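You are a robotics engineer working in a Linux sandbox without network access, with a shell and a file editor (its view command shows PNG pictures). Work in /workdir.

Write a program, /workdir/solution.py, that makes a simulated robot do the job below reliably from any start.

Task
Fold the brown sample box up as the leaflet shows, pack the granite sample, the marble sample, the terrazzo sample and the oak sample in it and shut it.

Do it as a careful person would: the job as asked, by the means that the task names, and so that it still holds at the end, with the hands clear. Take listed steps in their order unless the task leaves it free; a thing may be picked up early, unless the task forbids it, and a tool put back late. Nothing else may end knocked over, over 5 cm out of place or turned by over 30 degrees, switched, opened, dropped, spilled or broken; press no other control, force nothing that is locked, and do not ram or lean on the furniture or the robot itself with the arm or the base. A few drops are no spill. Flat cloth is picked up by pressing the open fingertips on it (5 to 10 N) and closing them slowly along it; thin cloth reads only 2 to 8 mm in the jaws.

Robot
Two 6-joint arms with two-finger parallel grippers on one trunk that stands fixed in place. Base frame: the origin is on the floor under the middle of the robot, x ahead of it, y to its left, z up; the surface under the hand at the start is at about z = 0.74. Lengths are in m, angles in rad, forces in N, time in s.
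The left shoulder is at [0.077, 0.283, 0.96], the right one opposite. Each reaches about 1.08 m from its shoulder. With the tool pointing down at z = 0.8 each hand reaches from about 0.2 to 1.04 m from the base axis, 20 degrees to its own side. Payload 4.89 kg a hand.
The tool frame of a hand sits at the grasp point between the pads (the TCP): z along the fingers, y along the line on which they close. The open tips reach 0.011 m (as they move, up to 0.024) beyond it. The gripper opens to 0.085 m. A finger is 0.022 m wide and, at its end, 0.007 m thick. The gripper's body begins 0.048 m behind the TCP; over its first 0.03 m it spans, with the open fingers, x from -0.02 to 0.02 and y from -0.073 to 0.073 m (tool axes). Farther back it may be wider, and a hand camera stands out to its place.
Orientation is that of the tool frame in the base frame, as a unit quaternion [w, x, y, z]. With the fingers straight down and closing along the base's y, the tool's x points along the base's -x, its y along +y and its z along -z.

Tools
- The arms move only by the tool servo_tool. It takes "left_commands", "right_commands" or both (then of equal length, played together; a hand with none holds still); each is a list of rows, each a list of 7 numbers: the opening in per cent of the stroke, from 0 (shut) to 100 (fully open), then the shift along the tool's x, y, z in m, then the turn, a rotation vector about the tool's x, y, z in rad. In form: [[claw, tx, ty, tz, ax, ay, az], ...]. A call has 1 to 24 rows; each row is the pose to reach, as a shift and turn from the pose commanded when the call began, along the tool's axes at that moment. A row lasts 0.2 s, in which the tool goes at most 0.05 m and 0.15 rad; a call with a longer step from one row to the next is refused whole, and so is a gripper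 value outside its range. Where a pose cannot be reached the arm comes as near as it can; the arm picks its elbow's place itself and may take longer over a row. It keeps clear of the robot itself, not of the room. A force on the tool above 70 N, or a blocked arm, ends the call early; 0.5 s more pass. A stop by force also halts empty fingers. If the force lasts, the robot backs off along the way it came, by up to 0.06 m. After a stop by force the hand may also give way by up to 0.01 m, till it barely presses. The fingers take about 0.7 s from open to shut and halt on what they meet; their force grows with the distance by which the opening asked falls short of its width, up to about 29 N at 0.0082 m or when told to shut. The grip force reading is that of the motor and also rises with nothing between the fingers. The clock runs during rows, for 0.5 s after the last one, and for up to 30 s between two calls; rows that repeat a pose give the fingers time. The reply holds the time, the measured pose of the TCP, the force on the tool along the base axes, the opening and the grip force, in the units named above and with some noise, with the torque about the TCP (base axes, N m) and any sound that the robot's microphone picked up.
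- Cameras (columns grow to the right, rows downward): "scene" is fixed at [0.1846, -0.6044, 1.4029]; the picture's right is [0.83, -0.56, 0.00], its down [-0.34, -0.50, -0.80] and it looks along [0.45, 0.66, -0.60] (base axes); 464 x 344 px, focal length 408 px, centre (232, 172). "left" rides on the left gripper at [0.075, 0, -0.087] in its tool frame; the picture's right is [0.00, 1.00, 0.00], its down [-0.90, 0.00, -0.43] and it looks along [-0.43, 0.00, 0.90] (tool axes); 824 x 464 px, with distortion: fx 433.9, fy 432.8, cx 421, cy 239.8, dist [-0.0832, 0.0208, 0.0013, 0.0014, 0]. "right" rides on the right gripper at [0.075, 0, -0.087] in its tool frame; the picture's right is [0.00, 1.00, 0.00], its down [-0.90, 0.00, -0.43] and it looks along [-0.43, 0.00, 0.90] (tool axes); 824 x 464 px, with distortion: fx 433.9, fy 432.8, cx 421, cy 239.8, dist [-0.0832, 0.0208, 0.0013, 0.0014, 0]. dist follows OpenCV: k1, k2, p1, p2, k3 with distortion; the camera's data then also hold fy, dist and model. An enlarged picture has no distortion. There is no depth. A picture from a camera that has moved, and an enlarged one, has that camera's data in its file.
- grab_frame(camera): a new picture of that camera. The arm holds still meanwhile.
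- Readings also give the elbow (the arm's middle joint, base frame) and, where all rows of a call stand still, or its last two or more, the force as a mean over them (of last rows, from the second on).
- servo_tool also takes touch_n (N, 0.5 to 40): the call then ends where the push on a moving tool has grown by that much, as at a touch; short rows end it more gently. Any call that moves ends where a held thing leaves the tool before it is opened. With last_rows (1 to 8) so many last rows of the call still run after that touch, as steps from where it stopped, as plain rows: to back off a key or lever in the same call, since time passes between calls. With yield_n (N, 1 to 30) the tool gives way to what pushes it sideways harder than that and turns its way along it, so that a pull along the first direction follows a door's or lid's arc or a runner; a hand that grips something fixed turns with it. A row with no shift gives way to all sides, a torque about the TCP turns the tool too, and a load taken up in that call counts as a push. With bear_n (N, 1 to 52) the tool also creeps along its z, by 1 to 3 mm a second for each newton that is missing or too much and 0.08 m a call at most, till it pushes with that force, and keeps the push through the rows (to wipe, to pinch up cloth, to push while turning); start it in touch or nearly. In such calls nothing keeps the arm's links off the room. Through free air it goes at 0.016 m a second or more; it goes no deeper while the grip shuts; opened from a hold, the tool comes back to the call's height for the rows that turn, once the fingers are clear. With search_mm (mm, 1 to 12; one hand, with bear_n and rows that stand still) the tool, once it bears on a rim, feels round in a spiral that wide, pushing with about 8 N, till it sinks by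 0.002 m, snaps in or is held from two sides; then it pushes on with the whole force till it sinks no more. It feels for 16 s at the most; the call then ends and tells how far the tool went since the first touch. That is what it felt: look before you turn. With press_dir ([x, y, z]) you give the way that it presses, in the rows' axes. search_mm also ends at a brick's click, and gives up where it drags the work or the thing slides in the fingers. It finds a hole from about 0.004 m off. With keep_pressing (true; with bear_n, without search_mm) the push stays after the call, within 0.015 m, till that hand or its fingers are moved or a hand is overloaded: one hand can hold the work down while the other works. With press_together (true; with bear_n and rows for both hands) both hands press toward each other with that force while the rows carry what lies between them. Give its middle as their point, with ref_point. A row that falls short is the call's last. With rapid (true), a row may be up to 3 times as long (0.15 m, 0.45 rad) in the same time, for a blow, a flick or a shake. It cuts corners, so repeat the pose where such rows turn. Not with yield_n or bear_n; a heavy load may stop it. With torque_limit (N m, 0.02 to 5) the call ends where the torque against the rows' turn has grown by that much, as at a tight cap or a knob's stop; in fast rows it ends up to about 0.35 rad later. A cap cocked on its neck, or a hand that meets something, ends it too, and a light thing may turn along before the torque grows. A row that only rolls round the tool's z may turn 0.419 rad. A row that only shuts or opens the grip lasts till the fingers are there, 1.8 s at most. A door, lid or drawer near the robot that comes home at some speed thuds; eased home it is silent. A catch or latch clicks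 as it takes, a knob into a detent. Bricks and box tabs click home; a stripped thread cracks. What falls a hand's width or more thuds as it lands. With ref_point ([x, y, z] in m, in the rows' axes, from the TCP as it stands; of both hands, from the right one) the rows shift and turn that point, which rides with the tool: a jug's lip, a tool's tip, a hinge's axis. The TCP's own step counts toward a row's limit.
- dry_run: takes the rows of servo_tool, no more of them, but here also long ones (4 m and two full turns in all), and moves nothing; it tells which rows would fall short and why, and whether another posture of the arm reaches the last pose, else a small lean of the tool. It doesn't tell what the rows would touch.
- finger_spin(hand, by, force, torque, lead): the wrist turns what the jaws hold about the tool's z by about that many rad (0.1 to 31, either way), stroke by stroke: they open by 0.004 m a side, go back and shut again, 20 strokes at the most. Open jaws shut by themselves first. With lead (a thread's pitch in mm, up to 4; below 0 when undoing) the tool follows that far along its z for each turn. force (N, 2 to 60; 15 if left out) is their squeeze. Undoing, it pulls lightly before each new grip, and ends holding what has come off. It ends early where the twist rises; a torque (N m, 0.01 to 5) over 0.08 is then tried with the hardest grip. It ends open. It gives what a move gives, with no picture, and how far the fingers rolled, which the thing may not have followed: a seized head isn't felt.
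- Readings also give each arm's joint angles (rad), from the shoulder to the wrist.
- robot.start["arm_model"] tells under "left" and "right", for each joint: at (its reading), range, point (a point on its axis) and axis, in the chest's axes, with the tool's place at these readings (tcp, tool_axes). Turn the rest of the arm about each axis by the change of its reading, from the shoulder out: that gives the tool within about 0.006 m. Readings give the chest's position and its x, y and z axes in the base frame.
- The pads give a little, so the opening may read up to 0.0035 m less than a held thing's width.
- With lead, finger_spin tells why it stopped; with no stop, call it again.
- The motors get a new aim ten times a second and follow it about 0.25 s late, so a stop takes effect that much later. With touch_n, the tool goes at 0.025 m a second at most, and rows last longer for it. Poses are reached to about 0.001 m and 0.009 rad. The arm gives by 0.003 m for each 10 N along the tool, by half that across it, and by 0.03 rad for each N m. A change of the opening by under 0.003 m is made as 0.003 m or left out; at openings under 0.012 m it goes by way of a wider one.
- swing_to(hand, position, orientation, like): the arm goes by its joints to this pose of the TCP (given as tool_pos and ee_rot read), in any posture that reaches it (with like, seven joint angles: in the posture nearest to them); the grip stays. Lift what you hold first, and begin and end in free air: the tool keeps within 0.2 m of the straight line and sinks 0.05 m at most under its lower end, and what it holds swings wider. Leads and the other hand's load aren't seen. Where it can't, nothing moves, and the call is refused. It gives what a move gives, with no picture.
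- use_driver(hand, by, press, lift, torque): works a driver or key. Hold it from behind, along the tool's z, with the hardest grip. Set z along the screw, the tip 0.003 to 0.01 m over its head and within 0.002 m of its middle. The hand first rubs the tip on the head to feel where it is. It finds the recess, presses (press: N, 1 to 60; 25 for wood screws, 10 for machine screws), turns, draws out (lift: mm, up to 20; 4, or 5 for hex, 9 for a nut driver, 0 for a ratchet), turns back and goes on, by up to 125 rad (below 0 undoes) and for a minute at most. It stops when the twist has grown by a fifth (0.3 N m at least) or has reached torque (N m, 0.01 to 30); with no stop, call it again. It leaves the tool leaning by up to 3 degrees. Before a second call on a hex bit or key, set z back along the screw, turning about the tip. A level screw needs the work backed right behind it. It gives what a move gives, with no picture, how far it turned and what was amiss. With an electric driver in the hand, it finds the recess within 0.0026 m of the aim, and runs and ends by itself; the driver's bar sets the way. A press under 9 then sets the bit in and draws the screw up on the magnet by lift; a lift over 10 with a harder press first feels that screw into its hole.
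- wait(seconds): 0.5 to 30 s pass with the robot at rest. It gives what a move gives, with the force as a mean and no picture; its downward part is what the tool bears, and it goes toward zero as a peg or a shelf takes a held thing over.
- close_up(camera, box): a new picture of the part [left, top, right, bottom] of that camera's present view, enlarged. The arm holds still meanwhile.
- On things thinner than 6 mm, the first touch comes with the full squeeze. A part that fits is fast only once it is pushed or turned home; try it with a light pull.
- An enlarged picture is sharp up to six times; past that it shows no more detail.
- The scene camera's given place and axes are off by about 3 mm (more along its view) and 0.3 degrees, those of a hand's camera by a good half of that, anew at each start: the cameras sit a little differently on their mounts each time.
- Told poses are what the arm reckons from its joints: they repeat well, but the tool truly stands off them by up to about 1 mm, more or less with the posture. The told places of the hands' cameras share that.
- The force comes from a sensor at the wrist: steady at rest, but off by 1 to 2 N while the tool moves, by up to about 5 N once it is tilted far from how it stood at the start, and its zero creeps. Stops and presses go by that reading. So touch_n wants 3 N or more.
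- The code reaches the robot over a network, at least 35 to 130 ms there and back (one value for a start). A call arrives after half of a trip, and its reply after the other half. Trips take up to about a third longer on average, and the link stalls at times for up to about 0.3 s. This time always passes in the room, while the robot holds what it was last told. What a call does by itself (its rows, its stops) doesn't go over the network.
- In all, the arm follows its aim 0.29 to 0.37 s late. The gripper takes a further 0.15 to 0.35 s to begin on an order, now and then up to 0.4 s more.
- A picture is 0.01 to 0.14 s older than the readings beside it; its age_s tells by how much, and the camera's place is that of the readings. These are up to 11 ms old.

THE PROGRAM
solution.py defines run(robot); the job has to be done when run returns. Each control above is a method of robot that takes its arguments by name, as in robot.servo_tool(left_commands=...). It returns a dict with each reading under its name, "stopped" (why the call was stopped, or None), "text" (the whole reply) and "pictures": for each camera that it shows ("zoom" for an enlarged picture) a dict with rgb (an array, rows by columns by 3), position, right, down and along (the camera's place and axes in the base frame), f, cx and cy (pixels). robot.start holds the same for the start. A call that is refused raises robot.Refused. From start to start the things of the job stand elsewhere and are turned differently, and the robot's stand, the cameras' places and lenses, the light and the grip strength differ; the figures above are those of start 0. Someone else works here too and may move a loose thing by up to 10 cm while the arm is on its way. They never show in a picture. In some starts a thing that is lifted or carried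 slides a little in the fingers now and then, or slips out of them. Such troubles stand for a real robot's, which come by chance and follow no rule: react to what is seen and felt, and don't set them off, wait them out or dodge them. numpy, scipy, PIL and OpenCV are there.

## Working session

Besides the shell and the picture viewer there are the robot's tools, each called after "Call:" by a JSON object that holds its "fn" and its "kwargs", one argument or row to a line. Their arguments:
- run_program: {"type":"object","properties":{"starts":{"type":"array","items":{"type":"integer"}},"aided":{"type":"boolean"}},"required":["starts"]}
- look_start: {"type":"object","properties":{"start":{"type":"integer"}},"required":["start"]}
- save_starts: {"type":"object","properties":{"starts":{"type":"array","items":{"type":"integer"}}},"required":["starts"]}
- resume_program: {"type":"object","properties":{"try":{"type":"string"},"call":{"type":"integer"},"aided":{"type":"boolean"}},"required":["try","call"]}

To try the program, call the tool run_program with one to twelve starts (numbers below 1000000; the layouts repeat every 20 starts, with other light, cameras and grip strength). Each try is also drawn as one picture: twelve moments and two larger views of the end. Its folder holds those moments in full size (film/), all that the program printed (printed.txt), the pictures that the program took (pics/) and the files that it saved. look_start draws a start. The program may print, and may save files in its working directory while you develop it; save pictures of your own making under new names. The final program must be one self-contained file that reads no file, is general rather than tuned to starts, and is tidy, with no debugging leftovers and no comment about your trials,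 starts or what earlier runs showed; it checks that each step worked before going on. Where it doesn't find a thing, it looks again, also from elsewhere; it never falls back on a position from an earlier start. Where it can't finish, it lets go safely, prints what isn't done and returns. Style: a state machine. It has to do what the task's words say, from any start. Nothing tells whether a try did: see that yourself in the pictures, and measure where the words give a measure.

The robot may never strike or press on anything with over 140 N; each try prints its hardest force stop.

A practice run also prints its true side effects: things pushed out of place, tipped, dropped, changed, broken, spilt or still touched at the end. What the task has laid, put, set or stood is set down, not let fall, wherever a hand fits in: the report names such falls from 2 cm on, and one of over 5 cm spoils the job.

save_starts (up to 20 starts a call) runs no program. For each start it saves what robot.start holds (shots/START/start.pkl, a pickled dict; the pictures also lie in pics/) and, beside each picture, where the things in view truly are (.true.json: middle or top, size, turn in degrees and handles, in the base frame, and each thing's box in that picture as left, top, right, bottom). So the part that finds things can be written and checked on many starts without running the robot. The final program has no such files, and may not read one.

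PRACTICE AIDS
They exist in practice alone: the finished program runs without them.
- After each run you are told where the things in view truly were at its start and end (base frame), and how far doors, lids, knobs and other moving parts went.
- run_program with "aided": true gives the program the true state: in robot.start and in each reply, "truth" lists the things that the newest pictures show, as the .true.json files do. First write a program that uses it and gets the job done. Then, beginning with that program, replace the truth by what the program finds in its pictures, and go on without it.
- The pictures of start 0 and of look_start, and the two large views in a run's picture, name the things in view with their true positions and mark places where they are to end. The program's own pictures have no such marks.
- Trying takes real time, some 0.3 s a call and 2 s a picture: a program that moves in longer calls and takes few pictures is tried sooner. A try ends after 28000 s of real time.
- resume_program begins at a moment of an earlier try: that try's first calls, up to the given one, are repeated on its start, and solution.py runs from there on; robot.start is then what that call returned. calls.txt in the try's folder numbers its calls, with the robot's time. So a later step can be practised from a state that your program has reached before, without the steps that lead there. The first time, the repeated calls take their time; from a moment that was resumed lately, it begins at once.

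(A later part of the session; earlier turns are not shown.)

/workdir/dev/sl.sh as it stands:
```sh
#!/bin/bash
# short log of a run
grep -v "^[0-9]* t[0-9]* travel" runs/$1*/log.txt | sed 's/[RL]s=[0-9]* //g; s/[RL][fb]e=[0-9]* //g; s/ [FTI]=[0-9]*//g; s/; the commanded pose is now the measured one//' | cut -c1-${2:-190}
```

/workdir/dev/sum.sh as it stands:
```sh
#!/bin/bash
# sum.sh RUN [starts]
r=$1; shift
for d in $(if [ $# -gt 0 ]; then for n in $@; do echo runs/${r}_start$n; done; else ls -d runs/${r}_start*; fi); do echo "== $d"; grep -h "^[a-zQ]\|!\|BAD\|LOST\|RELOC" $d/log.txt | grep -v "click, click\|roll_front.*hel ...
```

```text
truly, at the end (base frame, m): brown sample box middle [0.508, 0.093, 0.741], turned 17.0 degrees; brown sample box inside top [0.507, 0.094, 0.743], turned 17.0 degrees; brown sample box wall top middle [0.532, 0.013, 0.79], turned to 93.3 degrees (shut 90.0, open 0.0); brown sample box left back ear middle [0.422, 0.154, 0.766], turned to 89.4 degrees (shut 90.0, open 0.0); brown sample box left front ear middle [0.472, -0.005, 0.766], turned to 89.6 degrees (shut 90.0, open 0.0); brown sample box lid flap middle [0.53, 0.021, 0.77], turned to 87.2 degrees (shut 90.0, open 0.0); brown sample box lid middle [0.505, 0.099, 0.79], turned to 92.5 degrees (shut 90.0, open 0.0); brown sample box back wall middle [0.482, 0.176, 0.766], turned to 87.7 degrees (shut 90.0, open 0.0); brown sample box front wall middle [0.533, 0.01, 0.766], turned to 89.4 degrees (shut 90.0, open 0.0); brown sample box inner wall middle [0.531, 0.016, 0.766], turned to 85.9 degrees (shut 90.0, open 0.0); brown sample box left lid wing middle [0.423, 0.07, 0.771], turned to 87.8 degrees (shut 90.0, open 0.0); brown sample box left side middle [0.42, 0.066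, 0.766], turned to 89.6 degrees (shut 90.0, open 0.0); brown sample box right side middle [0.595, 0.12, 0.766], turned to 89.6 degrees (shut 90.0, open 0.0); leaflet middle [0.86, 0.064, 0.873], turned -90.0 degrees
truly, parts that move: brown sample box right lid wing turns from 90 (shut) to 0 (open) degrees: 0 at the start, 0 to 107.6 on the way, 87.8 at the end; brown sample box inner wall turns from 90 (shut) to 0 (open) degrees: -0 at the start, -0 to 121.4 on the way, 85.9 at the end; brown sample box wall top turns from 90 (shut) to 0 (open) degrees: -0 at the start, -0 to 94.9 on the way, 93.3 at the end; brown sample box front wall turns from 90 (shut) to 0 (open) degrees: -0 at the start, -0.2 to 90.7 on the way, 89.4 at the end; brown sample box lid flap turns from 90 (shut) to 0 (open) degrees: 0 at the start, 0 to 106.4 on the way, 87.2 at the end; brown sample box left front ear turns from 90 (shut) to 0 (open) degrees: -0 at the start, -0 to 150.1 on the way, 89.6 at the end; brown sample box lid turns from 90 (shut) to 0 (open) degrees: 0 at the start, -0.9 to 92.5 on the way, 92.5 at the end; brown sample box right back ear turns from 90 (shut) to 0 (open) degrees: 0 at the start, -0.2 to 152.5 on the way, 89.7 at the end
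snags 0 end t 907.7 Rfe=90 Lfe=90 Rbe=90 Lbe=89 F=89 T=93 I=86 B=88 Lid=92 Fl=87 Lw=88

start 180: the program ran to its end; ended at 931 s after 440 calls; force stops 0; side effects: none; picture: runs/047_start180/film.png
truly, at the start (base frame, m): brown sample box middle [0.505, 0.07, 0.741], turned 8.0 degrees; granite sample middle [0.524, 0.444, 0.75], turned -103.0 degrees; brown sample box inside top [0.504, 0.071, 0.743], turned 8.0 degrees; marble sample middle [0.788, 0.309, 0.75], turned -105.0 degrees; terrazzo sample middle [0.727, 0.045, 0.75], turned 84.0 degrees; oak sample middle [0.809, -0.258, 0.75], turned -23.0 degrees; brown sample box inner wall middle [0.528, -0.095, 0.741], turned to -0.0 degrees (shut 90.0, open 0.0); brown sample box right front ear middle [0.635, -0.025, 0.741], turned to -0.0 degrees (shut 90.0, open 0.0); brown sample box wall top middle [0.524, -0.068, 0.741], turned to -0.0 degrees (shut 90.0, open 0.0); brown sample box front wall middle [0.52, -0.041, 0.741], turned to -0.0 degrees (shut 90.0, open 0.0); brown sample box lid flap middle [0.459, 0.385, 0.741], turned to 0.0 degrees (shut 90.0, open 0.0); brown sample box right lid wing middle [0.578, 0.303, 0.741], turned to 0.0 degrees (shut 90.0, open 0.0); brown sample box lid middle [0.474, 0.285, 0.741], turned to 0.0 degrees (shut 90.0, open 0.0); brown sample box right side middle [0.62, 0.086, 0.741], turned to 0.0 degrees (shut 90.0, open 0.0); brown sample box left front ear middle [0.406, -0.058, 0.741], turned to -0.0 degrees (shut 90.0, open 0.0); brown sample box right back ear middle [0.604, 0.196, 0.741], turned to 0.0 degrees (shut 90.0, open 0.0)
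truly, at the end (base frame, m): brown sample box middle [0.518, 0.068, 0.741], turned 9.0 degrees; brown sample box wall top middle [0.53, -0.014, 0.79], turned to 93.2 degrees (shut 90.0, open 0.0); brown sample box left back ear middle [0.442, 0.141, 0.766], turned to 89.5 degrees (shut 90.0, open 0.0); brown sample box left front ear middle [0.469, -0.024, 0.766], turned to 89.6 degrees (shut 90.0, open 0.0); brown sample box lid flap middle [0.529, -0.006, 0.771], turned to 88.0 degrees (shut 90.0, open 0.0); brown sample box back wall middle [0.504, 0.155, 0.766], turned to 88.1 degrees (shut 90.0, open 0.0); brown sample box lid middle [0.517, 0.075, 0.791], turned to 91.8 degrees (shut 90.0, open 0.0); brown sample box front wall middle [0.531, -0.018, 0.766], turned to 89.4 degrees (shut 90.0, open 0.0); brown sample box inner wall middle [0.53, -0.011, 0.766], turned to 85.9 degrees (shut 90.0, open 0.0); brown sample box left lid wing middle [0.431, 0.058, 0.772], turned to 87.8 degrees (shut 90.0, open 0.0); brown sample box left side middle [0.427, 0.054, 0.766], turned to 89.6 degrees (shut 90.0, open 0.0); brown sample box right lid wing middle [0.604, 0.085, 0.772], turned to 87.8 degrees (shut 90.0, open 0.0); brown sample box right side middle [0.608, 0.082, 0.766], turned to 89.5 degrees (shut 90.0, open 0.0)
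truly, parts that move: brown sample box inner wall turns from 90 (shut) to 0 (open) degrees: -0 at the start, -0 to 122.5 on the way, 85.9 at the end; brown sample box right front ear turns from 90 (shut) to 0 (open) degrees: -0 at the start, -0 to 153.2 on the way, 89.6 at the end; brown sample box wall top turns from 90 (shut) to 0 (open) degrees: -0 at the start, -0 to 94.9 on the way, 93.2 at the end; brown sample box front wall turns from 90 (shut) to 0 (open) degrees: -0 at the start, -0.2 to 90.8 on the way, 89.4 at the end; brown sample box lid flap turns from 90 (shut) to 0 (open) degrees: 0 at the start, 0 to 106.3 on the way, 88 at the end; brown sample box right lid wing turns from 90 (shut) to 0 (open) degrees: 0 at the start, 0 to 107.5 on the way, 87.8 at the end; brown sample box lid turns from 90 (shut) to 0 (open) degrees: 0 at the start, -0.9 to 91.8 on the way, 91.8 at the end; brown sample box right side turns from 90 (shut) to 0 (open) degrees: 0 at the start, 0 to 133.9 on the way, 89.5 at the end
snags 0 end t 930.6 Rfe=90 Lfe=90 Lbe=90 F=89 T=93 I=86 B=88 Lid=92 Fl=88 Lw=88

start 193: the program ran to its end; ended at 975 s after 480 calls; force stops 1, the hardest at 70 N; side effects: none; picture: runs/047_start193/film.png
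truly, at the start (base frame, m): brown sample box middle [0.445, -0.104, 0.741], turned -15.0 degrees; granite sample middle [0.381, 0.316, 0.75], turned -129.0 degrees; brown sample box inside top [0.446, -0.103, 0.743], turned -15.0 degrees; marble sample middle [0.67, 0.317, 0.75], turned 123.0 degrees; terrazzo sample middle [0.695, -0.446, 0.75], turned -169.0 degrees; oak sample middle [0.63, -0.218, 0.75], turned 149.0 degrees; brown sample box right front ear middle [0.528, -0.243, 0.741], turned to -0.0 degrees (shut 90.0, open 0.0); brown sample box right side middle [0.557, -0.135, 0.741], turned to 0.0 degrees (shut 90.0, open 0.0); brown sample box front wall middle [0.416, -0.212, 0.741], turned to -0.0 degrees (shut 90.0, open 0.0); brown sample box wall top middle [0.409, -0.239, 0.741], turned to -0.0 degrees (shut 90.0, open 0.0); brown sample box inner wall middle [0.401, -0.265, 0.741], turned to -0.0 degrees (shut 90.0, open 0.0); leaflet middle [0.827, -0.121, 0.873], turned -87.0 degrees; brown sample box lid flap middle [0.529, 0.203, 0.741], turned to 0.0 degrees (shut 90.0, open 0.0); brown sample box right back ear middle [0.586, -0.028, 0.741], turned to 0.0 degrees (shut 90.0, open 0.0); brown sample box right lid wing middle [0.606, 0.08, 0.741], turned to 0.0 degrees (shut 90.0, open 0.0); brown sample box back wall middle [0.475, 0.003, 0.741], turned to -0.0 degrees (shut 90.0, open 0.0)
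truly, at the end (base frame, m): brown sample box middle [0.449, -0.113, 0.741], turned -15.0 degrees; brown sample box wall top middle [0.428, -0.194, 0.79], turned to 92.6 degrees (shut 90.0, open 0.0); brown sample box left front ear middle [0.368, -0.178, 0.766], turned to 89.6 degrees (shut 90.0, open 0.0); brown sample box left back ear middle [0.409, -0.016, 0.766], turned to 89.4 degrees (shut 90.0, open 0.0); brown sample box lid flap middle [0.43, -0.186, 0.77], turned to 87.4 degrees (shut 90.0, open 0.0); brown sample box back wall middle [0.472, -0.028, 0.766], turned to 87.9 degrees (shut 90.0, open 0.0); brown sample box front wall middle [0.427, -0.197, 0.766], turned to 89.4 degrees (shut 90.0, open 0.0); brown sample box lid middle [0.451, -0.106, 0.79], turned to 92.3 degrees (shut 90.0, open 0.0); brown sample box inner wall middle [0.429, -0.19, 0.766], turned to 86.5 degrees (shut 90.0, open 0.0); brown sample box left lid wing middle [0.365, -0.087, 0.771], turned to 87.8 degrees (shut 90.0, open 0.0); brown sample box left side middle [0.361, -0.089, 0.766], turned to 89.5 degrees (shut 90.0, open 0.0); brown sample box right side middle [0.538, -0.136, 0.766], turned to 89.8 degrees (shut 90.0, open 0.0)
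truly, parts that move: brown sample box right front ear turns from 90 (shut) to 0 (open) degrees: -0 at the start, -0 to 151.2 on the way, 89.6 at the end; brown sample box right side turns from 90 (shut) to 0 (open) degrees: 0 at the start, 0 to 134.1 on the way, 89.8 at the end; brown sample box front wall turns from 90 (shut) to 0 (open) degrees: -0 at the start, -0.2 to 90.7 on the way, 89.4 at the end; brown sample box wall top turns from 90 (shut) to 0 (open) degrees: -0 at the start, -0 to 94.5 on the way, 92.6 at the end; brown sample box inner wall turns from 90 (shut) to 0 (open) degrees: -0 at the start, -0 to 121.6 on the way, 86.5 at the end; brown sample box lid flap turns from 90 (shut) to 0 (open) degrees: 0 at the start, 0 to 105.8 on the way, 87.4 at the end; brown sample box right back ear turns from 90 (shut) to 0 (open) degrees: 0 at the start, -0.3 to 150.2 on the way, 89.5 at the end; brown sample box right lid wing turns from 90 (shut) to 0 (open) degrees: 0 at the start, 0 to 107.3 on the way, 87.8 at the end
snags 1 end t 974.2 Rfe=90 Lfe=90 Lbe=89 F=89 T=93 I=86 B=88 Lid=92 Fl=87 Lw=88

start 190: the program ran to its end; ended at 943 s after 463 calls; force stops 0; side effects: none; picture: runs/047_start190/film.png
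truly, at the start (base frame, m): brown sample box middle [0.533, 0.113, 0.741], turned 1.0 degrees; granite sample middle [0.465, 0.487, 0.75], turned -16.0 degrees; brown sample box inside top [0.533, 0.114, 0.743], turned 1.0 degrees; marble sample middle [0.653, 0.515, 0.75], turned -96.0 degrees; terrazzo sample middle [0.693, -0.159, 0.75], turned -68.0 degrees; oak sample middle [0.397, -0.23, 0.75], turned -10.0 degrees; brown sample box lid middle [0.529, 0.33, 0.741], turned to 0.0 degrees (shut 90.0, open 0.0); brown sample box lid flap middle [0.528, 0.431, 0.741], turned to 0.0 degrees (shut 90.0, open 0.0); brown sample box right lid wing middle [0.635, 0.335, 0.741], turned to 0.0 degrees (shut 90.0, open 0.0); brown sample box left lid wing middle [0.423, 0.331, 0.741], turned to 0.0 degrees (shut 90.0, open 0.0); brown sample box back wall middle [0.531, 0.224, 0.741], turned to -0.0 degrees (shut 90.0, open 0.0); brown sample box right back ear middle [0.647, 0.225, 0.741], turned to 0.0 degrees (shut 90.0, open 0.0); brown sample box inner wall middle [0.536, -0.054, 0.741], turned to -0.0 degrees (shut 90.0, open 0.0); brown sample box left back ear middle [0.415, 0.221, 0.741], turned to 0.0 degrees (shut 90.0, open 0.0); brown sample box wall top middle [0.535, -0.027, 0.741], turned to -0.0 degrees (shut 90.0, open 0.0); brown sample box right front ear middle [0.651, 0.002, 0.741], turned to -0.0 degrees (shut 90.0, open 0.0)
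truly, at the end (base frame, m): brown sample box middle [0.54, 0.109, 0.741], turned 2.0 degrees; brown sample box wall top middle [0.543, 0.025, 0.79], turned to 93.3 degrees (shut 90.0, open 0.0); brown sample box left back ear middle [0.472, 0.19, 0.766], turned to 89.5 degrees (shut 90.0, open 0.0); brown sample box lid flap middle [0.543, 0.033, 0.771], turned to 88.3 degrees (shut 90.0, open 0.0); brown sample box back wall middle [0.536, 0.196, 0.766], turned to 88.4 degrees (shut 90.0, open 0.0); brown sample box lid middle [0.539, 0.115, 0.791], turned to 91.5 degrees (shut 90.0, open 0.0); brown sample box front wall middle [0.543, 0.022, 0.766], turned to 89.4 degrees (shut 90.0, open 0.0); brown sample box inner wall middle [0.543, 0.029, 0.766], turned to 85.8 degrees (shut 90.0, open 0.0); brown sample box left lid wing middle [0.452, 0.108, 0.772], turned to 87.8 degrees (shut 90.0, open 0.0); brown sample box left side middle [0.448, 0.105, 0.766], turned to 89.8 degrees (shut 90.0, open 0.0); brown sample box right lid wing middle [0.627, 0.115, 0.772], turned to 87.8 degrees (shut 90.0, open 0.0); brown sample box right side middle [0.631, 0.112, 0.766], turned to 89.6 degrees (shut 90.0, open 0.0); leaflet middle [0.809, 0.163, 0.873], turned -102.0 degrees
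truly, parts that move: brown sample box lid turns from 90 (shut) to 0 (open) degrees: 0 at the start, -0.9 to 91.5 on the way, 91.5 at the end; brown sample box lid flap turns from 90 (shut) to 0 (open) degrees: 0 at the start, 0 to 106.5 on the way, 88.3 at the end; brown sample box right lid wing turns from 90 (shut) to 0 (open) degrees: 0 at the start, 0 to 107.1 on the way, 87.8 at the end; brown sample box left lid wing turns from 90 (shut) to 0 (open) degrees: 0 at the start, -1.1 to 107.5 on the way, 87.8 at the end; brown sample box back wall turns from 90 (shut) to 0 (open) degrees: -0 at the start, -1.5 to 90.5 on the way, 88.4 at the end; brown sample box right back ear turns from 90 (shut) to 0 (open) degrees: 0 at the start, -0.1 to 150.8 on the way, 89.5 at the end; brown sample box inner wall turns from 90 (shut) to 0 (open) degrees: -0 at the start, -0 to 121.4 on the way, 85.8 at the end; brown sample box left back ear turns from 90 (shut) to 0 (open) degrees: 0 at the start, -0.4 to 151.4 on the way, 89.5 at the end
snags 0 end t 942.8 Lfe=90 Rbe=90 Lbe=90 F=89 T=93 I=86 B=88 Lid=92 Fl=88 Lw=88

start 168: the program ran to its end; ended at 872 s after 447 calls; force stops 0; side effects: none; picture: runs/047_start168/film.png
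truly, at the start (base frame, m): brown sample box middle [0.556, 0.039, 0.741], turned -150.0 degrees; granite sample middle [0.469, 0.399, 0.75], turned -79.0 degrees; brown sample box inside top [0.557, 0.038, 0.743], turned -150.0 degrees; marble sample middle [0.626, 0.309, 0.75], turned -65.0 degrees; terrazzo sample middle [0.512, -0.379, 0.75], turned -67.0 degrees; oak sample middle [0.679, -0.446, 0.75], turned 89.0 degrees; brown sample box lid flap middle [0.716, -0.236, 0.741], turned to 0.0 degrees (shut 90.0, open 0.0); brown sample box lid middle [0.665, -0.149, 0.741], turned to 0.0 degrees (shut 90.0, open 0.0); brown sample box right lid wing middle [0.575, -0.205, 0.741], turned to 0.0 degrees (shut 90.0, open 0.0); brown sample box left front ear middle [0.6, 0.195, 0.741], turned to -0.0 degrees (shut 90.0, open 0.0); brown sample box inner wall middle [0.472, 0.183, 0.741], turned to 0.0 degrees (shut 90.0, open 0.0); brown sample box wall top middle [0.486, 0.159, 0.741], turned to -0.0 degrees (shut 90.0, open 0.0); brown sample box left lid wing middle [0.759, -0.098, 0.741], turned to 0.0 degrees (shut 90.0, open 0.0); brown sample box front wall middle [0.5, 0.135, 0.741], turned to -0.0 degrees (shut 90.0, open 0.0); brown sample box back wall middle [0.612, -0.057, 0.741], turned to -0.0 degrees (shut 90.0, open 0.0); brown sample box right back ear middle [0.511, -0.115, 0.741], turned to 0.0 degrees (shut 90.0, open 0.0)
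truly, at the end (base frame, m): brown sample box middle [0.568, 0.043, 0.741], turned -152.0 degrees; brown sample box wall top middle [0.528, 0.117, 0.79], turned to 92.7 degrees (shut 90.0, open 0.0); brown sample box right back ear middle [0.551, -0.061, 0.766], turned to 89.4 degrees (shut 90.0, open 0.0); brown sample box right front ear middle [0.473, 0.087, 0.766], turned to 89.6 degrees (shut 90.0, open 0.0); brown sample box lid flap middle [0.532, 0.11, 0.771], turned to 87.3 degrees (shut 90.0, open 0.0); brown sample box lid middle [0.571, 0.037, 0.791], turned to 92.3 degrees (shut 90.0, open 0.0); brown sample box back wall middle [0.609, -0.034, 0.766], turned to 87.4 degrees (shut 90.0, open 0.0); brown sample box front wall middle [0.527, 0.12, 0.766], turned to 89.4 degrees (shut 90.0, open 0.0); brown sample box inner wall middle [0.53, 0.114, 0.766], turned to 86.4 degrees (shut 90.0, open 0.0); brown sample box right lid wing middle [0.492, -0.001, 0.772], turned to 87.8 degrees (shut 90.0, open 0.0); brown sample box right side middle [0.487, 0.0, 0.766], turned to 89.5 degrees (shut 90.0, open 0.0); brown sample box left lid wing middle [0.647, 0.081, 0.772], turned to 87.8 degrees (shut 90.0, open 0.0); brown sample box left side middle [0.649, 0.087, 0.766], turned to 89.5 degrees (shut 90.0, open 0.0); leaflet middle [0.899, 0.06, 0.873], turned -82.0 degrees
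truly, parts that move: brown sample box lid flap turns from 90 (shut) to 0 (open) degrees: 0 at the start, 0 to 106.2 on the way, 87.3 at the end; brown sample box lid turns from 90 (shut) to 0 (open) degrees: 0 at the start, -1 to 92.3 on the way, 92.3 at the end; brown sample box right lid wing turns from 90 (shut) to 0 (open) degrees: 0 at the start, 0 to 107.6 on the way, 87.8 at the end; brown sample box left front ear turns from 90 (shut) to 0 (open) degrees: -0 at the start, -0 to 153.2 on the way, 89.6 at the end; brown sample box inner wall turns from 90 (shut) to 0 (open) degrees: 0 at the start, 0 to 121.6 on the way, 86.4 at the end; brown sample box wall top turns from 90 (shut) to 0 (open) degrees: -0 at the start, -0 to 94.5 on the way, 92.7 at the end; brown sample box left lid wing turns from 90 (shut) to 0 (open) degrees: 0 at the start, -1.5 to 107.4 on the way, 87.8 at the end; brown sample box front wall turns from 90 (shut) to 0 (open) degrees: -0 at the start, -0.2 to 90.8 on the way, 89.4 at the end
snags 0 end t 872.0 Rfe=90 Lfe=90 Rbe=89 F=89 T=93 I=86 B=87 Lid=92 Fl=87 Rw=88

start 186: the program ran to its end; ended at 912 s after 449 calls; force stops 0; side effects: none; picture: runs/047_start186/film.png
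truly, at the start (base frame, m): brown sample box middle [0.562, 0.185, 0.741], turned 141.0 degrees; granite sample middle [0.683, 0.487, 0.75], turned -27.0 degrees; brown sample box inside top [0.56, 0.183, 0.743], turned 141.0 degrees; marble sample middle [0.77, 0.336, 0.75], turned 165.0 degrees; terrazzo sample middle [0.867, -0.32, 0.75], turned -26.0 degrees; oak sample middle [0.59, -0.308, 0.75], turned 62.0 degrees; brown sample box left lid wing middle [0.504, -0.053, 0.741], turned to 0.0 degrees (shut 90.0, open 0.0); brown sample box left back ear middle [0.581, 0.026, 0.741], turned to 0.0 degrees (shut 90.0, open 0.0); brown sample box right front ear middle [0.543, 0.345, 0.741], turned to -0.0 degrees (shut 90.0, open 0.0); brown sample box lid middle [0.424, 0.017, 0.741], turned to -0.0 degrees (shut 90.0, open 0.0); brown sample box right side middle [0.472, 0.258, 0.741], turned to 0.0 degrees (shut 90.0, open 0.0); brown sample box lid flap middle [0.36, -0.062, 0.741], turned to 0.0 degrees (shut 90.0, open 0.0); brown sample box front wall middle [0.632, 0.271, 0.741], turned to -0.0 degrees (shut 90.0, open 0.0); brown sample box wall top middle [0.65, 0.292, 0.741], turned to -0.0 degrees (shut 90.0, open 0.0); brown sample box back wall middle [0.491, 0.099, 0.741], turned to -0.0 degrees (shut 90.0, open 0.0); brown sample box inner wall middle [0.667, 0.314, 0.741], turned to -0.0 degrees (shut 90.0, open 0.0)
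truly, at the end (base frame, m): brown sample box middle [0.576, 0.189, 0.741], turned 142.0 degrees; brown sample box wall top middle [0.627, 0.255, 0.79], turned to 93.2 degrees (shut 90.0, open 0.0); brown sample box right front ear middle [0.578, 0.293, 0.766], turned to 89.6 degrees (shut 90.0, open 0.0); brown sample box right back ear middle [0.474, 0.163, 0.766], turned to 89.5 degrees (shut 90.0, open 0.0); brown sample box lid flap middle [0.623, 0.248, 0.771], turned to 88.2 degrees (shut 90.0, open 0.0); brown sample box back wall middle [0.522, 0.121, 0.766], turned to 88.3 degrees (shut 90.0, open 0.0); brown sample box lid middle [0.572, 0.184, 0.791], turned to 91.6 degrees (shut 90.0, open 0.0); brown sample box front wall middle [0.63, 0.257, 0.766], turned to 89.4 degrees (shut 90.0, open 0.0); brown sample box inner wall middle [0.625, 0.252, 0.766], turned to 86.0 degrees (shut 90.0, open 0.0); brown sample box right lid wing middle [0.505, 0.241, 0.772], turned to 87.8 degrees (shut 90.0, open 0.0); brown sample box right side middle [0.504, 0.246, 0.766], turned to 89.7 degrees (shut 90.0, open 0.0); brown sample box left lid wing middle [0.643, 0.132, 0.772], turned to 87.8 degrees (shut 90.0, open 0.0); brown sample box left side middle [0.648, 0.132, 0.766], turned to 89.5 degrees (shut 90.0, open 0.0)
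truly, parts that move: brown sample box left lid wing turns from 90 (shut) to 0 (open) degrees: 0 at the start, -0.3 to 107.6 on the way, 87.8 at the end; brown sample box left back ear turns from 90 (shut) to 0 (open) degrees: 0 at the start, -0.3 to 152.2 on the way, 89.6 at the end; brown sample box right front ear turns from 90 (shut) to 0 (open) degrees: -0 at the start, -0 to 151 on the way, 89.6 at the end; brown sample box lid turns from 90 (shut) to 0 (open) degrees: -0 at the start, -0.8 to 91.6 on the way, 91.6 at the end; brown sample box right side turns from 90 (shut) to 0 (open) degrees: 0 at the start, 0 to 134.1 on the way, 89.7 at the end; brown sample box lid flap turns from 90 (shut) to 0 (open) degrees: 0 at the start, 0 to 106 on the way, 88.2 at the end; brown sample box front wall turns from 90 (shut) to 0 (open) degrees: -0 at the start, -0.2 to 90.8 on the way, 89.4 at the end; brown sample box wall top turns from 90 (shut) to 0 (open) degrees: -0 at the start, -0 to 95 on the way, 93.2 at the end
snags 0 end t 912.0 Rfe=90 Lfe=90 Rbe=90 F=89 T=93 I=86 B=88 Lid=92 Fl=88 Rw=88

start 176: the program ran to its end; ended at 989 s after 481 calls; force stops 0; side effects: none; picture: runs/047_start176/film.png
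truly, at the start (base frame, m): brown sample box middle [0.535, -0.033, 0.741], turned 4.0 degrees; granite sample middle [0.609, 0.339, 0.75], turned -3.0 degrees; brown sample box inside top [0.535, -0.032, 0.743], turned 4.0 degrees; marble sample middle [0.678, 0.249, 0.75], turned 40.0 degrees; terrazzo sample middle [0.556, -0.441, 0.75], turned -10.0 degrees; oak sample middle [0.608, -0.315, 0.75], turned 70.0 degrees; brown sample box lid flap middle [0.512, 0.284, 0.741], turned to 0.0 degrees (shut 90.0, open 0.0); brown sample box right lid wing middle [0.625, 0.194, 0.741], turned to 0.0 degrees (shut 90.0, open 0.0); brown sample box lid middle [0.519, 0.183, 0.741], turned to 0.0 degrees (shut 90.0, open 0.0); brown sample box left lid wing middle [0.413, 0.179, 0.741], turned to 0.0 degrees (shut 90.0, open 0.0); brown sample box right back ear middle [0.643, 0.085, 0.741], turned to 0.0 degrees (shut 90.0, open 0.0); brown sample box back wall middle [0.527, 0.078, 0.741], turned to -0.0 degrees (shut 90.0, open 0.0); brown sample box right front ear middle [0.659, -0.137, 0.741], turned to -0.0 degrees (shut 90.0, open 0.0); brown sample box inner wall middle [0.547, -0.2, 0.741], turned to 0.0 degrees (shut 90.0, open 0.0); brown sample box wall top middle [0.545, -0.172, 0.741], turned to -0.0 degrees (shut 90.0, open 0.0); leaflet middle [0.872, -0.045, 0.873], turned -98.0 degrees
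truly, at the end (base frame, m): brown sample box middle [0.548, -0.043, 0.741], turned 3.0 degrees; brown sample box lid flap middle [0.552, -0.117, 0.81], turned to 88.7 degrees (shut 90.0, open 0.0); brown sample box wall top middle [0.552, -0.127, 0.79], turned to 93.1 degrees (shut 90.0, open 0.0); brown sample box lid middle [0.548, -0.033, 0.81], turned to 80.1 degrees (shut 90.0, open 0.0); brown sample box left front ear middle [0.49, -0.129, 0.766], turned to 89.6 degrees (shut 90.0, open 0.0); brown sample box left back ear middle [0.48, 0.037, 0.766], turned to 89.3 degrees (shut 90.0, open 0.0); brown sample box left lid wing middle [0.46, -0.044, 0.792], turned to 87.6 degrees (shut 90.0, open 0.0); brown sample box front wall middle [0.553, -0.13, 0.766], turned to 89.4 degrees (shut 90.0, open 0.0); brown sample box back wall middle [0.544, 0.045, 0.766], turned to 86.1 degrees (shut 90.0, open 0.0); brown sample box inner wall middle [0.552, -0.123, 0.766], turned to 86.0 degrees (shut 90.0, open 0.0); brown sample box left side middle [0.457, -0.048, 0.766], turned to 89.5 degrees (shut 90.0, open 0.0); brown sample box right lid wing middle [0.636, -0.036, 0.792], turned to 87.6 degrees (shut 90.0, open 0.0); brown sample box right side middle [0.64, -0.039, 0.766], turned to 89.5 degrees (shut 90.0, open 0.0)
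truly, parts that move: brown sample box lid flap turns from 90 (shut) to 0 (open) degrees: 0 at the start, 0 to 107.3 on the way, 88.7 at the end; brown sample box right lid wing turns from 90 (shut) to 0 (open) degrees: 0 at the start, 0 to 107.5 on the way, 87.6 at the end; brown sample box lid turns from 90 (shut) to 0 (open) degrees: 0 at the start, -0.9 to 80.1 on the way, 80.1 at the end; brown sample box left lid wing turns from 90 (shut) to 0 (open) degrees: 0 at the start, -0.5 to 107.7 on the way, 87.6 at the end; brown sample box right back ear turns from 90 (shut) to 0 (open) degrees: 0 at the start, -0.2 to 151.9 on the way, 89.6 at the end; brown sample box back wall turns from 90 (shut) to 0 (open) degrees: -0 at the start, -1.6 to 90.5 on the way, 86.1 at the end; brown sample box right front ear turns from 90 (shut) to 0 (open) degrees: -0 at the start, -0 to 152.6 on the way, 89.6 at the end; brown sample box inner wall turns from 90 (shut) to 0 (open) degrees: 0 at the start, 0 to 121.3 on the way, 86 at the end
snags 0 end t 988.3 Rfe=90 Lfe=90 Lbe=89 F=89 T=93 I=86 B=86 Lid=80 Fl=89 Lw=88
```

```bash
cd /workdir; sed -i 's/\\|RELOC//' dev/sum.sh; dev/sum.sh 047 | sed 's/[RL]s=[0-9]* //g; s/[RL][fb]e=[0-9]* //g; s/; the commanded pose is now the measured one//' | grep -v "tuck_wings.*held thing" | cut -c1-220; echo; dev/sl.sh 047_start176 | sed -n '/tuck_wings/,$p' | cut -c1-170
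```

```text
== runs/047_start167
raise_sides: the edge slipped off the finger
raise_sides: the edge slipped off the finger
== runs/047_start168
== runs/047_start169
== runs/047_start172
== runs/047_start175
== runs/047_start176
  see043 look q[96 96] box(549 -42 2.8) e[ 0.9  0.  -0.2] ba=91(+1) li=76(+0) wiF=88 wiN=88(-0) fl=100(+6) BAD
QUIT
== runs/047_start180
== runs/047_start182
== runs/047_start185
  see003 look q[91 88] box(659 70 24.8) e[ 0.4  3.3 -0. ] BAD siF=0 siN=-2(-2)
  see005 look q[92 86] RELOC box(659 70 25.1) e[0.3 3.2 0.1] BAD siF=78 siN=-2
  see006 look q[85] RELOC box(659 71 25.2) e[0.2 3.8 0.1] BAD 
  see007 look q[91 88] RELOC box(659 70 25.2) e[0.4 3.  0.1] BAD siF=78 siN=79(+1)
  see009 look q[95] box(659 70 24.9) e[2.  3.1 0. ] BAD 
  see010 look q[87] RELOC box(659 71 24.5) e[ 1.4  3.5 -0. ] BAD 
  see014 look q[89 90] box(660 70 24.9) e[1.3 1.8 0.1] fr=-7(-7) BAD to=8(+8) in=4(+4)
  see018 look q[86] RELOC box(661 71 24.8) e[ 1.9  3.2 -0. ] BAD 
== runs/047_start186
== runs/047_start190
== runs/047_start193
63 t134 pry<raise_sides A(-153 -29 -0)F(-0 -0 0) B(-0 16 8)F(-2 2 4) |1 0 !['stopped in row 4 (right hand): the force on the tool passed its limit at 70 N (the readings are from after the stop)']
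raise_sides: stopped in row 4 (right hand): the force on the tool passed its limit at 70 N (the readings are from after the stop)

405 t811 tuck_wings A(-132 158 142)F(-0 -0 0) B(121 181 135)F(-1 1 2)g40.3 B=39 Lid=22 Fl=62 Rw=62 Lw=62 |0 -0
406 t813 tuck_wings A(-94 157 143)F(-4 2 -0) B(81 181 134)F(5 -1 1)g40.9 B=38 Lid=22 Fl=62 Rw=100 Lw=100 |0 -0
407 t819 tuck_wings A(-93 -8 127)F(-3 1 -1) B(82 22 127)F(3 0 1)g40.9 Lid=38 Fl=62 Rw=98 Lw=100 |0 -0
408 t822 tuck_wings A(-95 -38 80)F(-3 1 -0) B(83 -8 84)F(3 1 2)g41.2 Lid=62 Fl=62 Rw=101 Lw=96 |2 -3
409 t824 tuck_wings A(-117 -37 144)F(0 0 -1) B(105 -8 147)F(0 -1 -1)g40.3 Lid=60 Fl=62 Rw=87 Lw=88 |2 -3
  see041 look q[97 96] box(549 -42 2.7) e[0.6 0.4 0. ] ba=92(+1) li=59(-1) wiF=89(+1) wiN=88(+0)
  see042 look q[95 97] box(549 -42 2.8) e[0.6 0.5 0.1] ba=92(+1) li=59(-1) wiF=89(+2) wiN=88(+0) fl=63(+1)
420 t843 approach<tuck_flap A(-0 -160 180)F(-1 0 -0) B(0 62 79)F(0 -0 -0) B=90 Lid=60 Fl=62 Rw=87 Lw=88 |-1 -0
421 t845 tuck_flap A(-0 -160 180)F(-1 -0 -0) B(1 57 66)F(1 2 4) B=90 Lid=66 Fl=62 Rw=88 Lw=88 |-1 -0
422 t847 tuck_flap A(-0 -160 180)F(-1 0 -1) B(0 119 78)F(0 -1 -1) B=90 Lid=66 Fl=62 Rw=88 Lw=88 |-1 -0
423 t850 approach<tuck_flap A(-0 -160 180)F(-1 0 -0) B(0 115 36)F(-0 -1 -1) B=90 Lid=66 Fl=62 Rw=88 Lw=88 |-1 -0
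424 t851 tuck_flap A(-0 -160 180)F(-1 -0 -0) B(-0 98 35)F(0 3 0) B=90 Lid=66 Fl=62 Rw=88 Lw=88 |-1 -0
425 t852 tuck_flap A(-0 -111 122)F(-1 -1 -0) B(-0 97 35)F(-0 1 0) B=90 Lid=66 Fl=62 Rw=88 Lw=88 |-1 -0
426 t854 approach<tuck_flap A(-0 -95 106)F(-1 -0 -0) B(0 97 35)F(0 2 0) B=90 Lid=66 Fl=62 |-1 -0
427 t859 tuck_flap A(-0 -84 53)F(-1 -2 4) B(0 98 35)F(1 3 0) B=90 Lid=76 Fl=102 |-1 -0
428 t861 tuck_flap A(-0 -124 112)F(-1 1 -0) B(0 98 35)F(0 2 0) B=90 Lid=76 Fl=94 |-1 -0
429 t864 tuck_flap A(-0 -124 112)F(-0 0 -1) B(-0 118 95)F(0 0 -0) B=90 Lid=76 Fl=94 |-1 -0
  see043 look q[96 96] box(549 -42 2.8) e[ 0.9  0.  -0.2] ba=91(+1) li=76(+0) wiF=88 wiN=88(-0) fl=100(+6) BAD
435 t876 press_lid A(0 -45 92)F(1 2 2) Lid=78 Fl=91 Rw=88 Lw=88 |-1 -1
436 t883 press_lid A(-0 -45 92)F(1 2 2) Lid=78 Fl=91 Rw=88 Lw=88 |-1 -1
437 t884 press_lid A(-1 -46 111)F(0 0 -1) Lid=78 Fl=91 Rw=88 Lw=88 |-1 -1
  see044 look q[97 96] box(549 -42 2.8) e[ 0.7  0.7 -0.1] ba=89(+1) li=78(+0) fl=93(+2)
443 t897 press_lid A(-0 -45 93)F(1 2 2) Lid=80 Fl=89 Rw=88 Lw=88 |-1 -1
444 t903 press_lid A(-0 -46 93)F(1 2 2) Lid=80 Fl=89 Rw=88 Lw=88 |-1 -1
445 t904 press_lid A(-1 -46 112)F(0 0 -1) Lid=80 Fl=89 Rw=88 Lw=88 |-1 -1
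  see045 look q[97 95] box(549 -42 2.8) e[ 0.7  0.8 -0.1] ba=87(+1) li=80(-0) fl=93(+4)
451 t917 press_lid A(0 -46 92)F(1 1 2) Lid=80 Fl=89 Rw=88 Lw=88 |-1 -1
452 t923 press_lid A(0 -46 93)F(1 0 2) Lid=80 Fl=89 Rw=88 Lw=88 |-1 -1
453 t924 press_lid A(-0 -46 113)F(0 0 -1) Lid=80 Fl=89 Rw=88 Lw=88 |-1 -1
  see046 look q[96 95] box(549 -42 2.8) e[ 0.9  0.8 -0.1] ba=87(+1) li=80(-0) fl=93(+4)
459 t936 press_lid A(-0 -45 92)F(-0 1 2) Lid=80 Fl=89 Rw=88 Lw=88 |-1 -1
460 t943 press_lid A(0 -45 92)F(0 1 2) Lid=80 Fl=89 Rw=88 Lw=88 |-1 -1
461 t944 press_lid A(0 -45 112)F(0 0 -1) Lid=80 Fl=89 Rw=88 Lw=88 |-1 -1
  see047 look q[97 95] box(549 -42 2.8) e[ 0.7  0.7 -0.2] ba=87(+1) li=80(-0) fl=93(+4)
467 t957 press_lid A(0 -46 92)F(0 0 1) Lid=80 Fl=89 Rw=88 Lw=88 |-1 -1
468 t963 press_lid A(0 -46 92)F(1 0 1) Lid=80 Fl=89 Rw=88 Lw=88 |-1 -1
469 t964 press_lid A(-1 -46 112)F(0 0 -1) Lid=80 Fl=89 Rw=88 Lw=88 |-1 -1
  see048 look q[97 97] box(549 -42 2.8) e[ 0.7  0.7 -0.2] ba=87(+1) li=80(-0) fl=93(+4)
475 t977 press_lid A(0 -45 92)F(0 1 1) Lid=80 Fl=89 Rw=88 Lw=88 |-1 -1
476 t984 press_lid A(0 -45 92)F(0 1 2) Lid=80 Fl=89 Rw=88 Lw=88 |-1 -1
477 t985 press_lid A(-0 -45 112)F(-0 -0 -1) Lid=80 Fl=89 Rw=88 Lw=88 |-1 -1
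  see049 look q[96 96] box(549 -42 2.8) e[ 0.8  0.8 -0. ] ba=87(+1) li=80(-0) fl=93(+4)
QUIT
```

```bash
cd /workdir; dev/sl.sh 047_start167 | sed -n '/see003/,/fold_ear/p' | cut -c1-140 | head -75; echo; dev/sl.sh 047_start193 | sed -n '/see003/,/see009/p' | cut -c1-140 | head -48; grep "see00[1-4]" runs/047_start185/log.txt
```

```text
  see003 look q[91 81] RELOC box(630 -109 26.8) e[-1.5 -0.3 -0.1] siF=1 siN=-3(-3)
30 t58 approach<pin A(0 -15 15)F(2 1 0)  |1 0
31 t60 pin<raise_sides A(0 -15 8)F(-8 7 41)  |1 0
32 t61 bear<pin A(0 -16 7)F(-12 1 51)  |1 0
33 t62 bear<pin A(0 -15 7)F(-9 1 50)  |1 0
  see004 look q[94] box(629 -109 26.8) e[-2.1 -0.2  0.1] 
37 t72 approach<pry A(1 -16 7)F(-8 1 50) B(158 30 7)F(0 -0 0)  |2 0
38 t74 pry<raise_sides A(1 -16 7)F(-8 1 50) B(157 30 -1)F(-0 2 2)  |2 0
39 t75 bear<pry A(1 -16 7)F(-8 1 49) B(157 30 -1)F(-1 3 4)  |2 0
40 t77 pry<raise_sides A(1 -16 7)F(-9 1 51) B(152 30 -0)F(19 -2 1)  |2 0
41 t82 pry<raise_sides A(1 -16 7)F(-10 1 50) B(144 31 26)F(19 1 6) |2 0
42 t84 pry<raise_sides A(1 -16 7)F(-9 0 50) B(132 31 39)F(14 2 11) |1 1
43 t88 raise_sides A(1 -16 7)F(-9 1 50) B(77 30 29)F(3 1 2) |2 0
44 t95 raise_sides A(1 -16 7)F(-9 1 50) B(77 30 29)F(2 1 2) |2 0
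45 t97 raise_sides A(1 -16 7)F(-9 1 50) B(117 30 78)F(-1 0 0) |2 0
46 t99 ease_off<unpin A(1 -16 8)F(-2 1 3) B(118 30 77)F(-0 -0 0) |2 -1
47 t100 unpin<raise_sides A(1 -16 13)F(-0 0 -1) B(118 30 77)F(-1 0 0) |2 -1
  see005 look q[78 80] RELOC box(630 -109 27.1) e[-1.2  0.4 -0.1] siF=78 siN=-6
55 t118 approach<pin B(-0 16 14)F(-0 -0 -0) |1 -0
56 t120 pin<raise_sides B(-0 16 7)F(-5 8 32) |1 -0
57 t122 bear<pin B(-0 16 7)F(3 1 42) |1 -0
58 t124 bear<pin B(-0 16 7)F(7 -1 47) |1 -0
59 t125 bear<pin B(-0 16 7)F(7 3 51) |1 -0
  see006 look q[90] box(630 -109 27.2) e[-1.2  0.3 -0. ] 
63 t134 approach<pry A(-158 -31 6)F(-3 -1 -1) B(-1 16 7)F(7 3 52) |1 -0
64 t135 pry<raise_sides A(-156 -30 0)F(-3 -0 4) B(-1 16 7)F(7 3 51) |1 -0
65 t137 pry<raise_sides A(-150 -31 0)F(-24 -1 10) B(-1 16 7)F(7 2 50) |1 -0
66 t138 bear<pry A(-150 -31 0)F(-21 -1 8) B(-1 16 7)F(7 2 51) |1 -0
67 t144 pry<raise_sides A(-139 -31 28)F(-0 0 -1) B(-1 16 7)F(6 3 52) |1 -0
68 t146 pry<raise_sides A(-137 -30 31)F(-1 0 -1) B(-1 16 7)F(6 3 52) |1 -0
raise_sides: the edge slipped off the finger
69 t148 ease_off<back_off A(-137 -30 31)F(-1 0 -0) B(-1 16 8)F(-1 0 3) |1 -0
70 t150 back_off<back_off A(-137 -30 31)F(-1 0 -0) B(-2 47 58)F(-0 -0 0) |1 -0
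71 t152 ease_off<back_off A(-136 -30 31)F(-0 0 -1) B(-2 46 58)F(-0 -0 0) |1 -0
72 t154 back_off<back_off A(-136 -30 90)F(-0 0 -1) B(-2 46 58)F(0 -0 -0) |1 -0
  see007 look q[87 83] RELOC box(630 -109 27.1) e[-1.3  0.1  0. ] siF=78 siN=-4
80 t171 approach<pin A(1 -16 16)F(2 1 1) |1 -0
81 t173 pin<raise_sides A(0 -16 7)F(-9 3 41) |1 -0
82 t175 bear<pin A(0 -16 7)F(5 4 47) |1 -0
83 t176 bear<pin A(0 -16 7)F(7 1 50) |1 -0
  see008 look q[91] box(629 -110 27.1) e[-2.4 -0.  -0.1] 
87 t185 approach<pry A(1 -16 7)F(6 0 51) B(-157 30 7)F(0 0 1) |2 0
88 t187 pry<raise_sides A(1 -16 7)F(6 1 51) B(-156 30 -1)F(0 -0 4) |2 0
89 t189 pry<raise_sides A(1 -16 7)F(7 0 50) B(-150 30 -1)F(-14 1 5) |2 0
90 t190 bear<pry A(1 -16 7)F(7 0 50) B(-150 30 -1)F(-21 3 6) |2 0
91 t196 pry<raise_sides A(1 -16 7)F(7 0 51) B(-135 30 27)F(-0 0 -1) |2 0
92 t197 pry<raise_sides A(1 -16 7)F(6 0 51) B(-134 30 29)F(-0 0 -0) |2 0
raise_sides: the edge slipped off the finger
93 t198 ease_off<back_off A(1 -16 7)F(6 0 51) B(-134 30 28)F(0 1 -0) |2 0
94 t200 back_off<back_off A(1 -16 7)F(6 0 51) B(-133 30 89)F(0 0 0) |2 0
95 t202 ease_off<back_off A(1 -16 8)F(-1 1 4) B(-133 29 88)F(-0 0 0) |2 0
96 t204 back_off<back_off A(-0 -47 59)F(-0 -0 -1) B(-133 29 88)F(-0 0 -0) |2 0
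  see009 look q[83 83] RELOC box(630 -110 27.0) e[-1.2  0.  -0.1] siF=78 siN=-4
106 t221 approach<pin B(-0 15 15)F(-0 -1 -0) |1 -0
107 t223 pin<raise_sides B(-0 15 7)F(-2 4 31) |1 -0
108 t224 bear<pin B(-0 15 7)F(4 1 42) |1 -0
109 t226 bear<pin B(-0 15 7)F(6 1 47) |1 -0
110 t227 bear<pin B(-0 15 7)F(7 -0 50) |1 -0
  see010 look q[92] box(630 -110 27.1) e[-1.  -0.1 -0.1] 
114 t236 approach<pry A(-158 -55 7)F(-2 -1 0) B(-1 15 7)F(7 -0 51) |1 0
115 t237 pry<raise_sides A(-156 -55 -0)F(-3 0 4) B(-1 15 7)F(7 -1 50) |1 0
116 t239 pry<raise_sides A(-151 -55 0)F(-21 0 9) B(-1 15 7)F(7 -1 50) |1 0
117 t245 pry<raise_sides A(-143 -55 26)F(-18 -2 4) B(-1 15 7)F(8 -1 50) |1 0
118 t246 pry<raise_sides A(-142 -55 28)F(-17 -2 5) B(-0 15 7)F(8 -0 50) |1 0
119 t248 pry<raise_sides A(-129 -55 40)F(-11 0 6) B(-0 15 7)F(8 -1 50) |1 0
120 t252 raise_sides A(-77 -55 29)F(-3 1 3) B(-1 15 7)F(8 -1 50) |1 0
121 t259 raise_sides A(-77 -55 28)F(-3 0 3) B(-1 15 7)F(7 -1 50) |1 0
122 t261 raise_sides A(-117 -55 78)F(-0 -0 -1) B(-1 15 7)F(7 0 51) |1 0
123 t263 ease_off<unpin A(-116 -55 77)F(-0 -0 -1) B(-1 15 8)F(0 0 3) |1 0
124 t264 unpin<raise_sides A(-116 -55 77)F(-0 -0 -1) B(-1 15 13)F(-0 0 -1) |1 0
  see011 look q[89 88] RELOC box(630 -110 27.3) e[-1.5 -0.  -0.1] siF=78 siN=79(+1)
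  see012 look q[89 89] RELOC box(630 -110 27.3) e[-1.4  0.  -0.1] siF=77 siN=79(+1) feN=0(+0) feF=1(+1) beF=2(+2) beN=-1(-0)
135 t292 approach<pinch B(-98 30 28)F(-0 0 -0)g43.9 |1 -0
136 t295 pinch<fold_ear B(-91 30 29)F(-0 1 1)g2.9 |1 -0

  see003 look q[96 93] box(444 -105 -15.3) e[-0.7 -0.9 -0.1] siF=1 siN=-1(-1)
29 t61 approach<pin B(0 15 16)F(0 -1 1)  |1 1
30 t63 pin<raise_sides B(0 16 8)F(-10 1 40)  |1 1
31 t64 bear<pin B(0 16 8)F(-10 1 51)  |1 1
  see004 look q[90] box(444 -104 -15.3) e[-1.3  0.9 -0.1] 
35 t72 approach<pry A(157 -30 7)F(-0 -0 0) B(1 15 8)F(-9 1 52)  |2 -1
36 t74 pry<raise_sides A(157 -29 -0)F(1 -1 3) B(1 15 8)F(-9 1 51)  |2 -1
37 t76 pry<raise_sides A(153 -30 1)F(23 -1 0) B(1 15 8)F(-10 1 52)  |2 -1
38 t82 pry<raise_sides A(145 -30 28)F(19 -2 6) B(1 15 8)F(-10 1 52) |1 -1
39 t84 pry<raise_sides A(133 -30 40)F(14 -4 11) B(1 15 8)F(-10 1 51) |1 -1
40 t87 raise_sides A(78 -29 30)F(3 1 2) B(1 15 8)F(-10 0 51) |1 -1
41 t94 raise_sides A(78 -29 30)F(3 2 2) B(1 15 8)F(-9 1 51) |1 -1
42 t97 raise_sides A(118 -29 77)F(-0 0 -0) B(1 15 8)F(-9 0 51) |1 -1
43 t99 ease_off<unpin A(118 -29 77)F(0 -0 -0) B(1 16 8)F(-1 -2 4) |2 0
44 t100 unpin<raise_sides A(118 -29 77)F(-0 0 -0) B(1 16 13)F(0 -0 -1) |2 0
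  see005 look q[97 91] box(444 -104 -15.4) e[-1.3 -0.8  0. ] siF=78 siN=-1
52 t115 approach<pin B(-0 16 15)F(0 -0 0) |1 1
53 t117 pin<raise_sides B(0 16 8)F(-10 4 40) |2 -0
54 t119 bear<pin B(-0 16 8)F(3 -2 48) |2 -0
55 t120 bear<pin B(-0 16 8)F(8 -1 48) |2 -0
56 t121 bear<pin B(-0 16 8)F(5 2 54) |2 -0
  see006 look q[87] RELOC box(445 -104 -15.3) e[-1.4  0.9  0.1] 
60 t130 approach<pry A(-157 -31 7)F(0 0 0) B(-0 15 8)F(5 3 54) |1 -1
61 t132 pry<raise_sides A(-157 -30 0)F(-1 -0 3) B(-0 15 8)F(5 2 54) |1 -1
62 t133 bear<pry A(-157 -30 0)F(1 -1 5) B(-0 15 8)F(5 2 54) |1 -1
63 t134 pry<raise_sides A(-153 -29 -0)F(-0 -0 0) B(-0 16 8)F(-2 2 4) |1 0 !['stopped in row 4 (right hand): the force on the tool passed its
raise_sides: stopped in row 4 (right hand): the force on the tool passed its limit at 70 N (the readings are from after the stop)
64 t135 ease_off<back_off A(-153 -29 -0)F(0 -0 0) B(-0 15 8)F(-1 1 2) |1 -1
65 t137 back_off<back_off A(-153 -29 -0)F(0 -0 -0) B(-2 46 58)F(-0 -0 -1) |1 -1
66 t138 ease_off<back_off A(-153 -29 -0)F(-0 -1 0) B(-2 46 58)F(-0 -0 -1) |1 -1
67 t140 back_off<back_off A(-152 -30 60)F(0 0 -1) B(-2 46 58)F(-0 -0 -1) |1 -1
  see007 look q[96 91] box(445 -105 -15.4) e[-1.4 -0.1  0. ] siF=78 siN=-1
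75 t154 approach<pin A(0 -15 16)F(2 -0 0) |1 0
76 t156 pin<raise_sides A(0 -15 8)F(-6 -1 50) |1 1
77 t158 bear<pin A(0 -15 8)F(7 1 50) |1 1
  see008 look q[96] box(444 -105 -15.4) e[-1.3 -1.3  0. ] 
81 t165 approach<pry A(-0 -15 8)F(6 1 50) B(-158 29 7)F(-1 1 -1) |1 1
82 t167 pry<raise_sides A(-0 -15 8)F(6 1 50) B(-157 30 0)F(-3 1 6) |1 1
83 t169 pry<raise_sides A(-0 -15 8)F(7 1 49) B(-150 31 0)F(-17 0 10) |1 1
84 t170 bear<pry A(-0 -15 8)F(8 1 48) B(-150 31 0)F(-22 1 11) |1 1
85 t176 pry<raise_sides A(0 -15 8)F(9 1 48) B(-143 31 24)F(-23 2 6) |2 0
86 t178 pry<raise_sides A(0 -15 8)F(8 0 50) B(-127 30 35)F(-7 -0 3) |2 0
87 t181 raise_sides A(0 -15 8)F(8 0 49) B(-77 30 29)F(-2 -0 4) |2 0
88 t188 raise_sides A(0 -15 8)F(8 0 49) B(-77 30 29)F(-2 -0 3) |2 0
89 t190 raise_sides A(0 -15 8)F(7 0 50) B(-117 30 78)F(0 -0 -1) |2 0
90 t192 ease_off<unpin A(0 -15 8)F(0 1 5) B(-117 30 78)F(1 -0 -0) |2 0
91 t193 unpin<raise_sides A(0 -15 13)F(0 0 -0) B(-117 30 78)F(0 -0 -0) |2 0
  see009 look q[96 95] box(446 -105 -15.6) e[-0.5  0.3  0.1] siF=79 siN=78(+1)
  see001 survey q[96 65 95 71] box(659 70 24.9) e[0.1 2.9 0.1] 
  see002 calibrate q[92 92 81 63 95 90] box(659 70 24.6) e[ 0.5  2.9 -0.1] 
  see003 look q[91 88] box(659 70 24.8) e[ 0.4  3.3 -0. ] BAD siF=0 siN=-2(-2)
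  see004 look q[91] box(660 70 24.9) e[0.7 2.4 0. ] 
```

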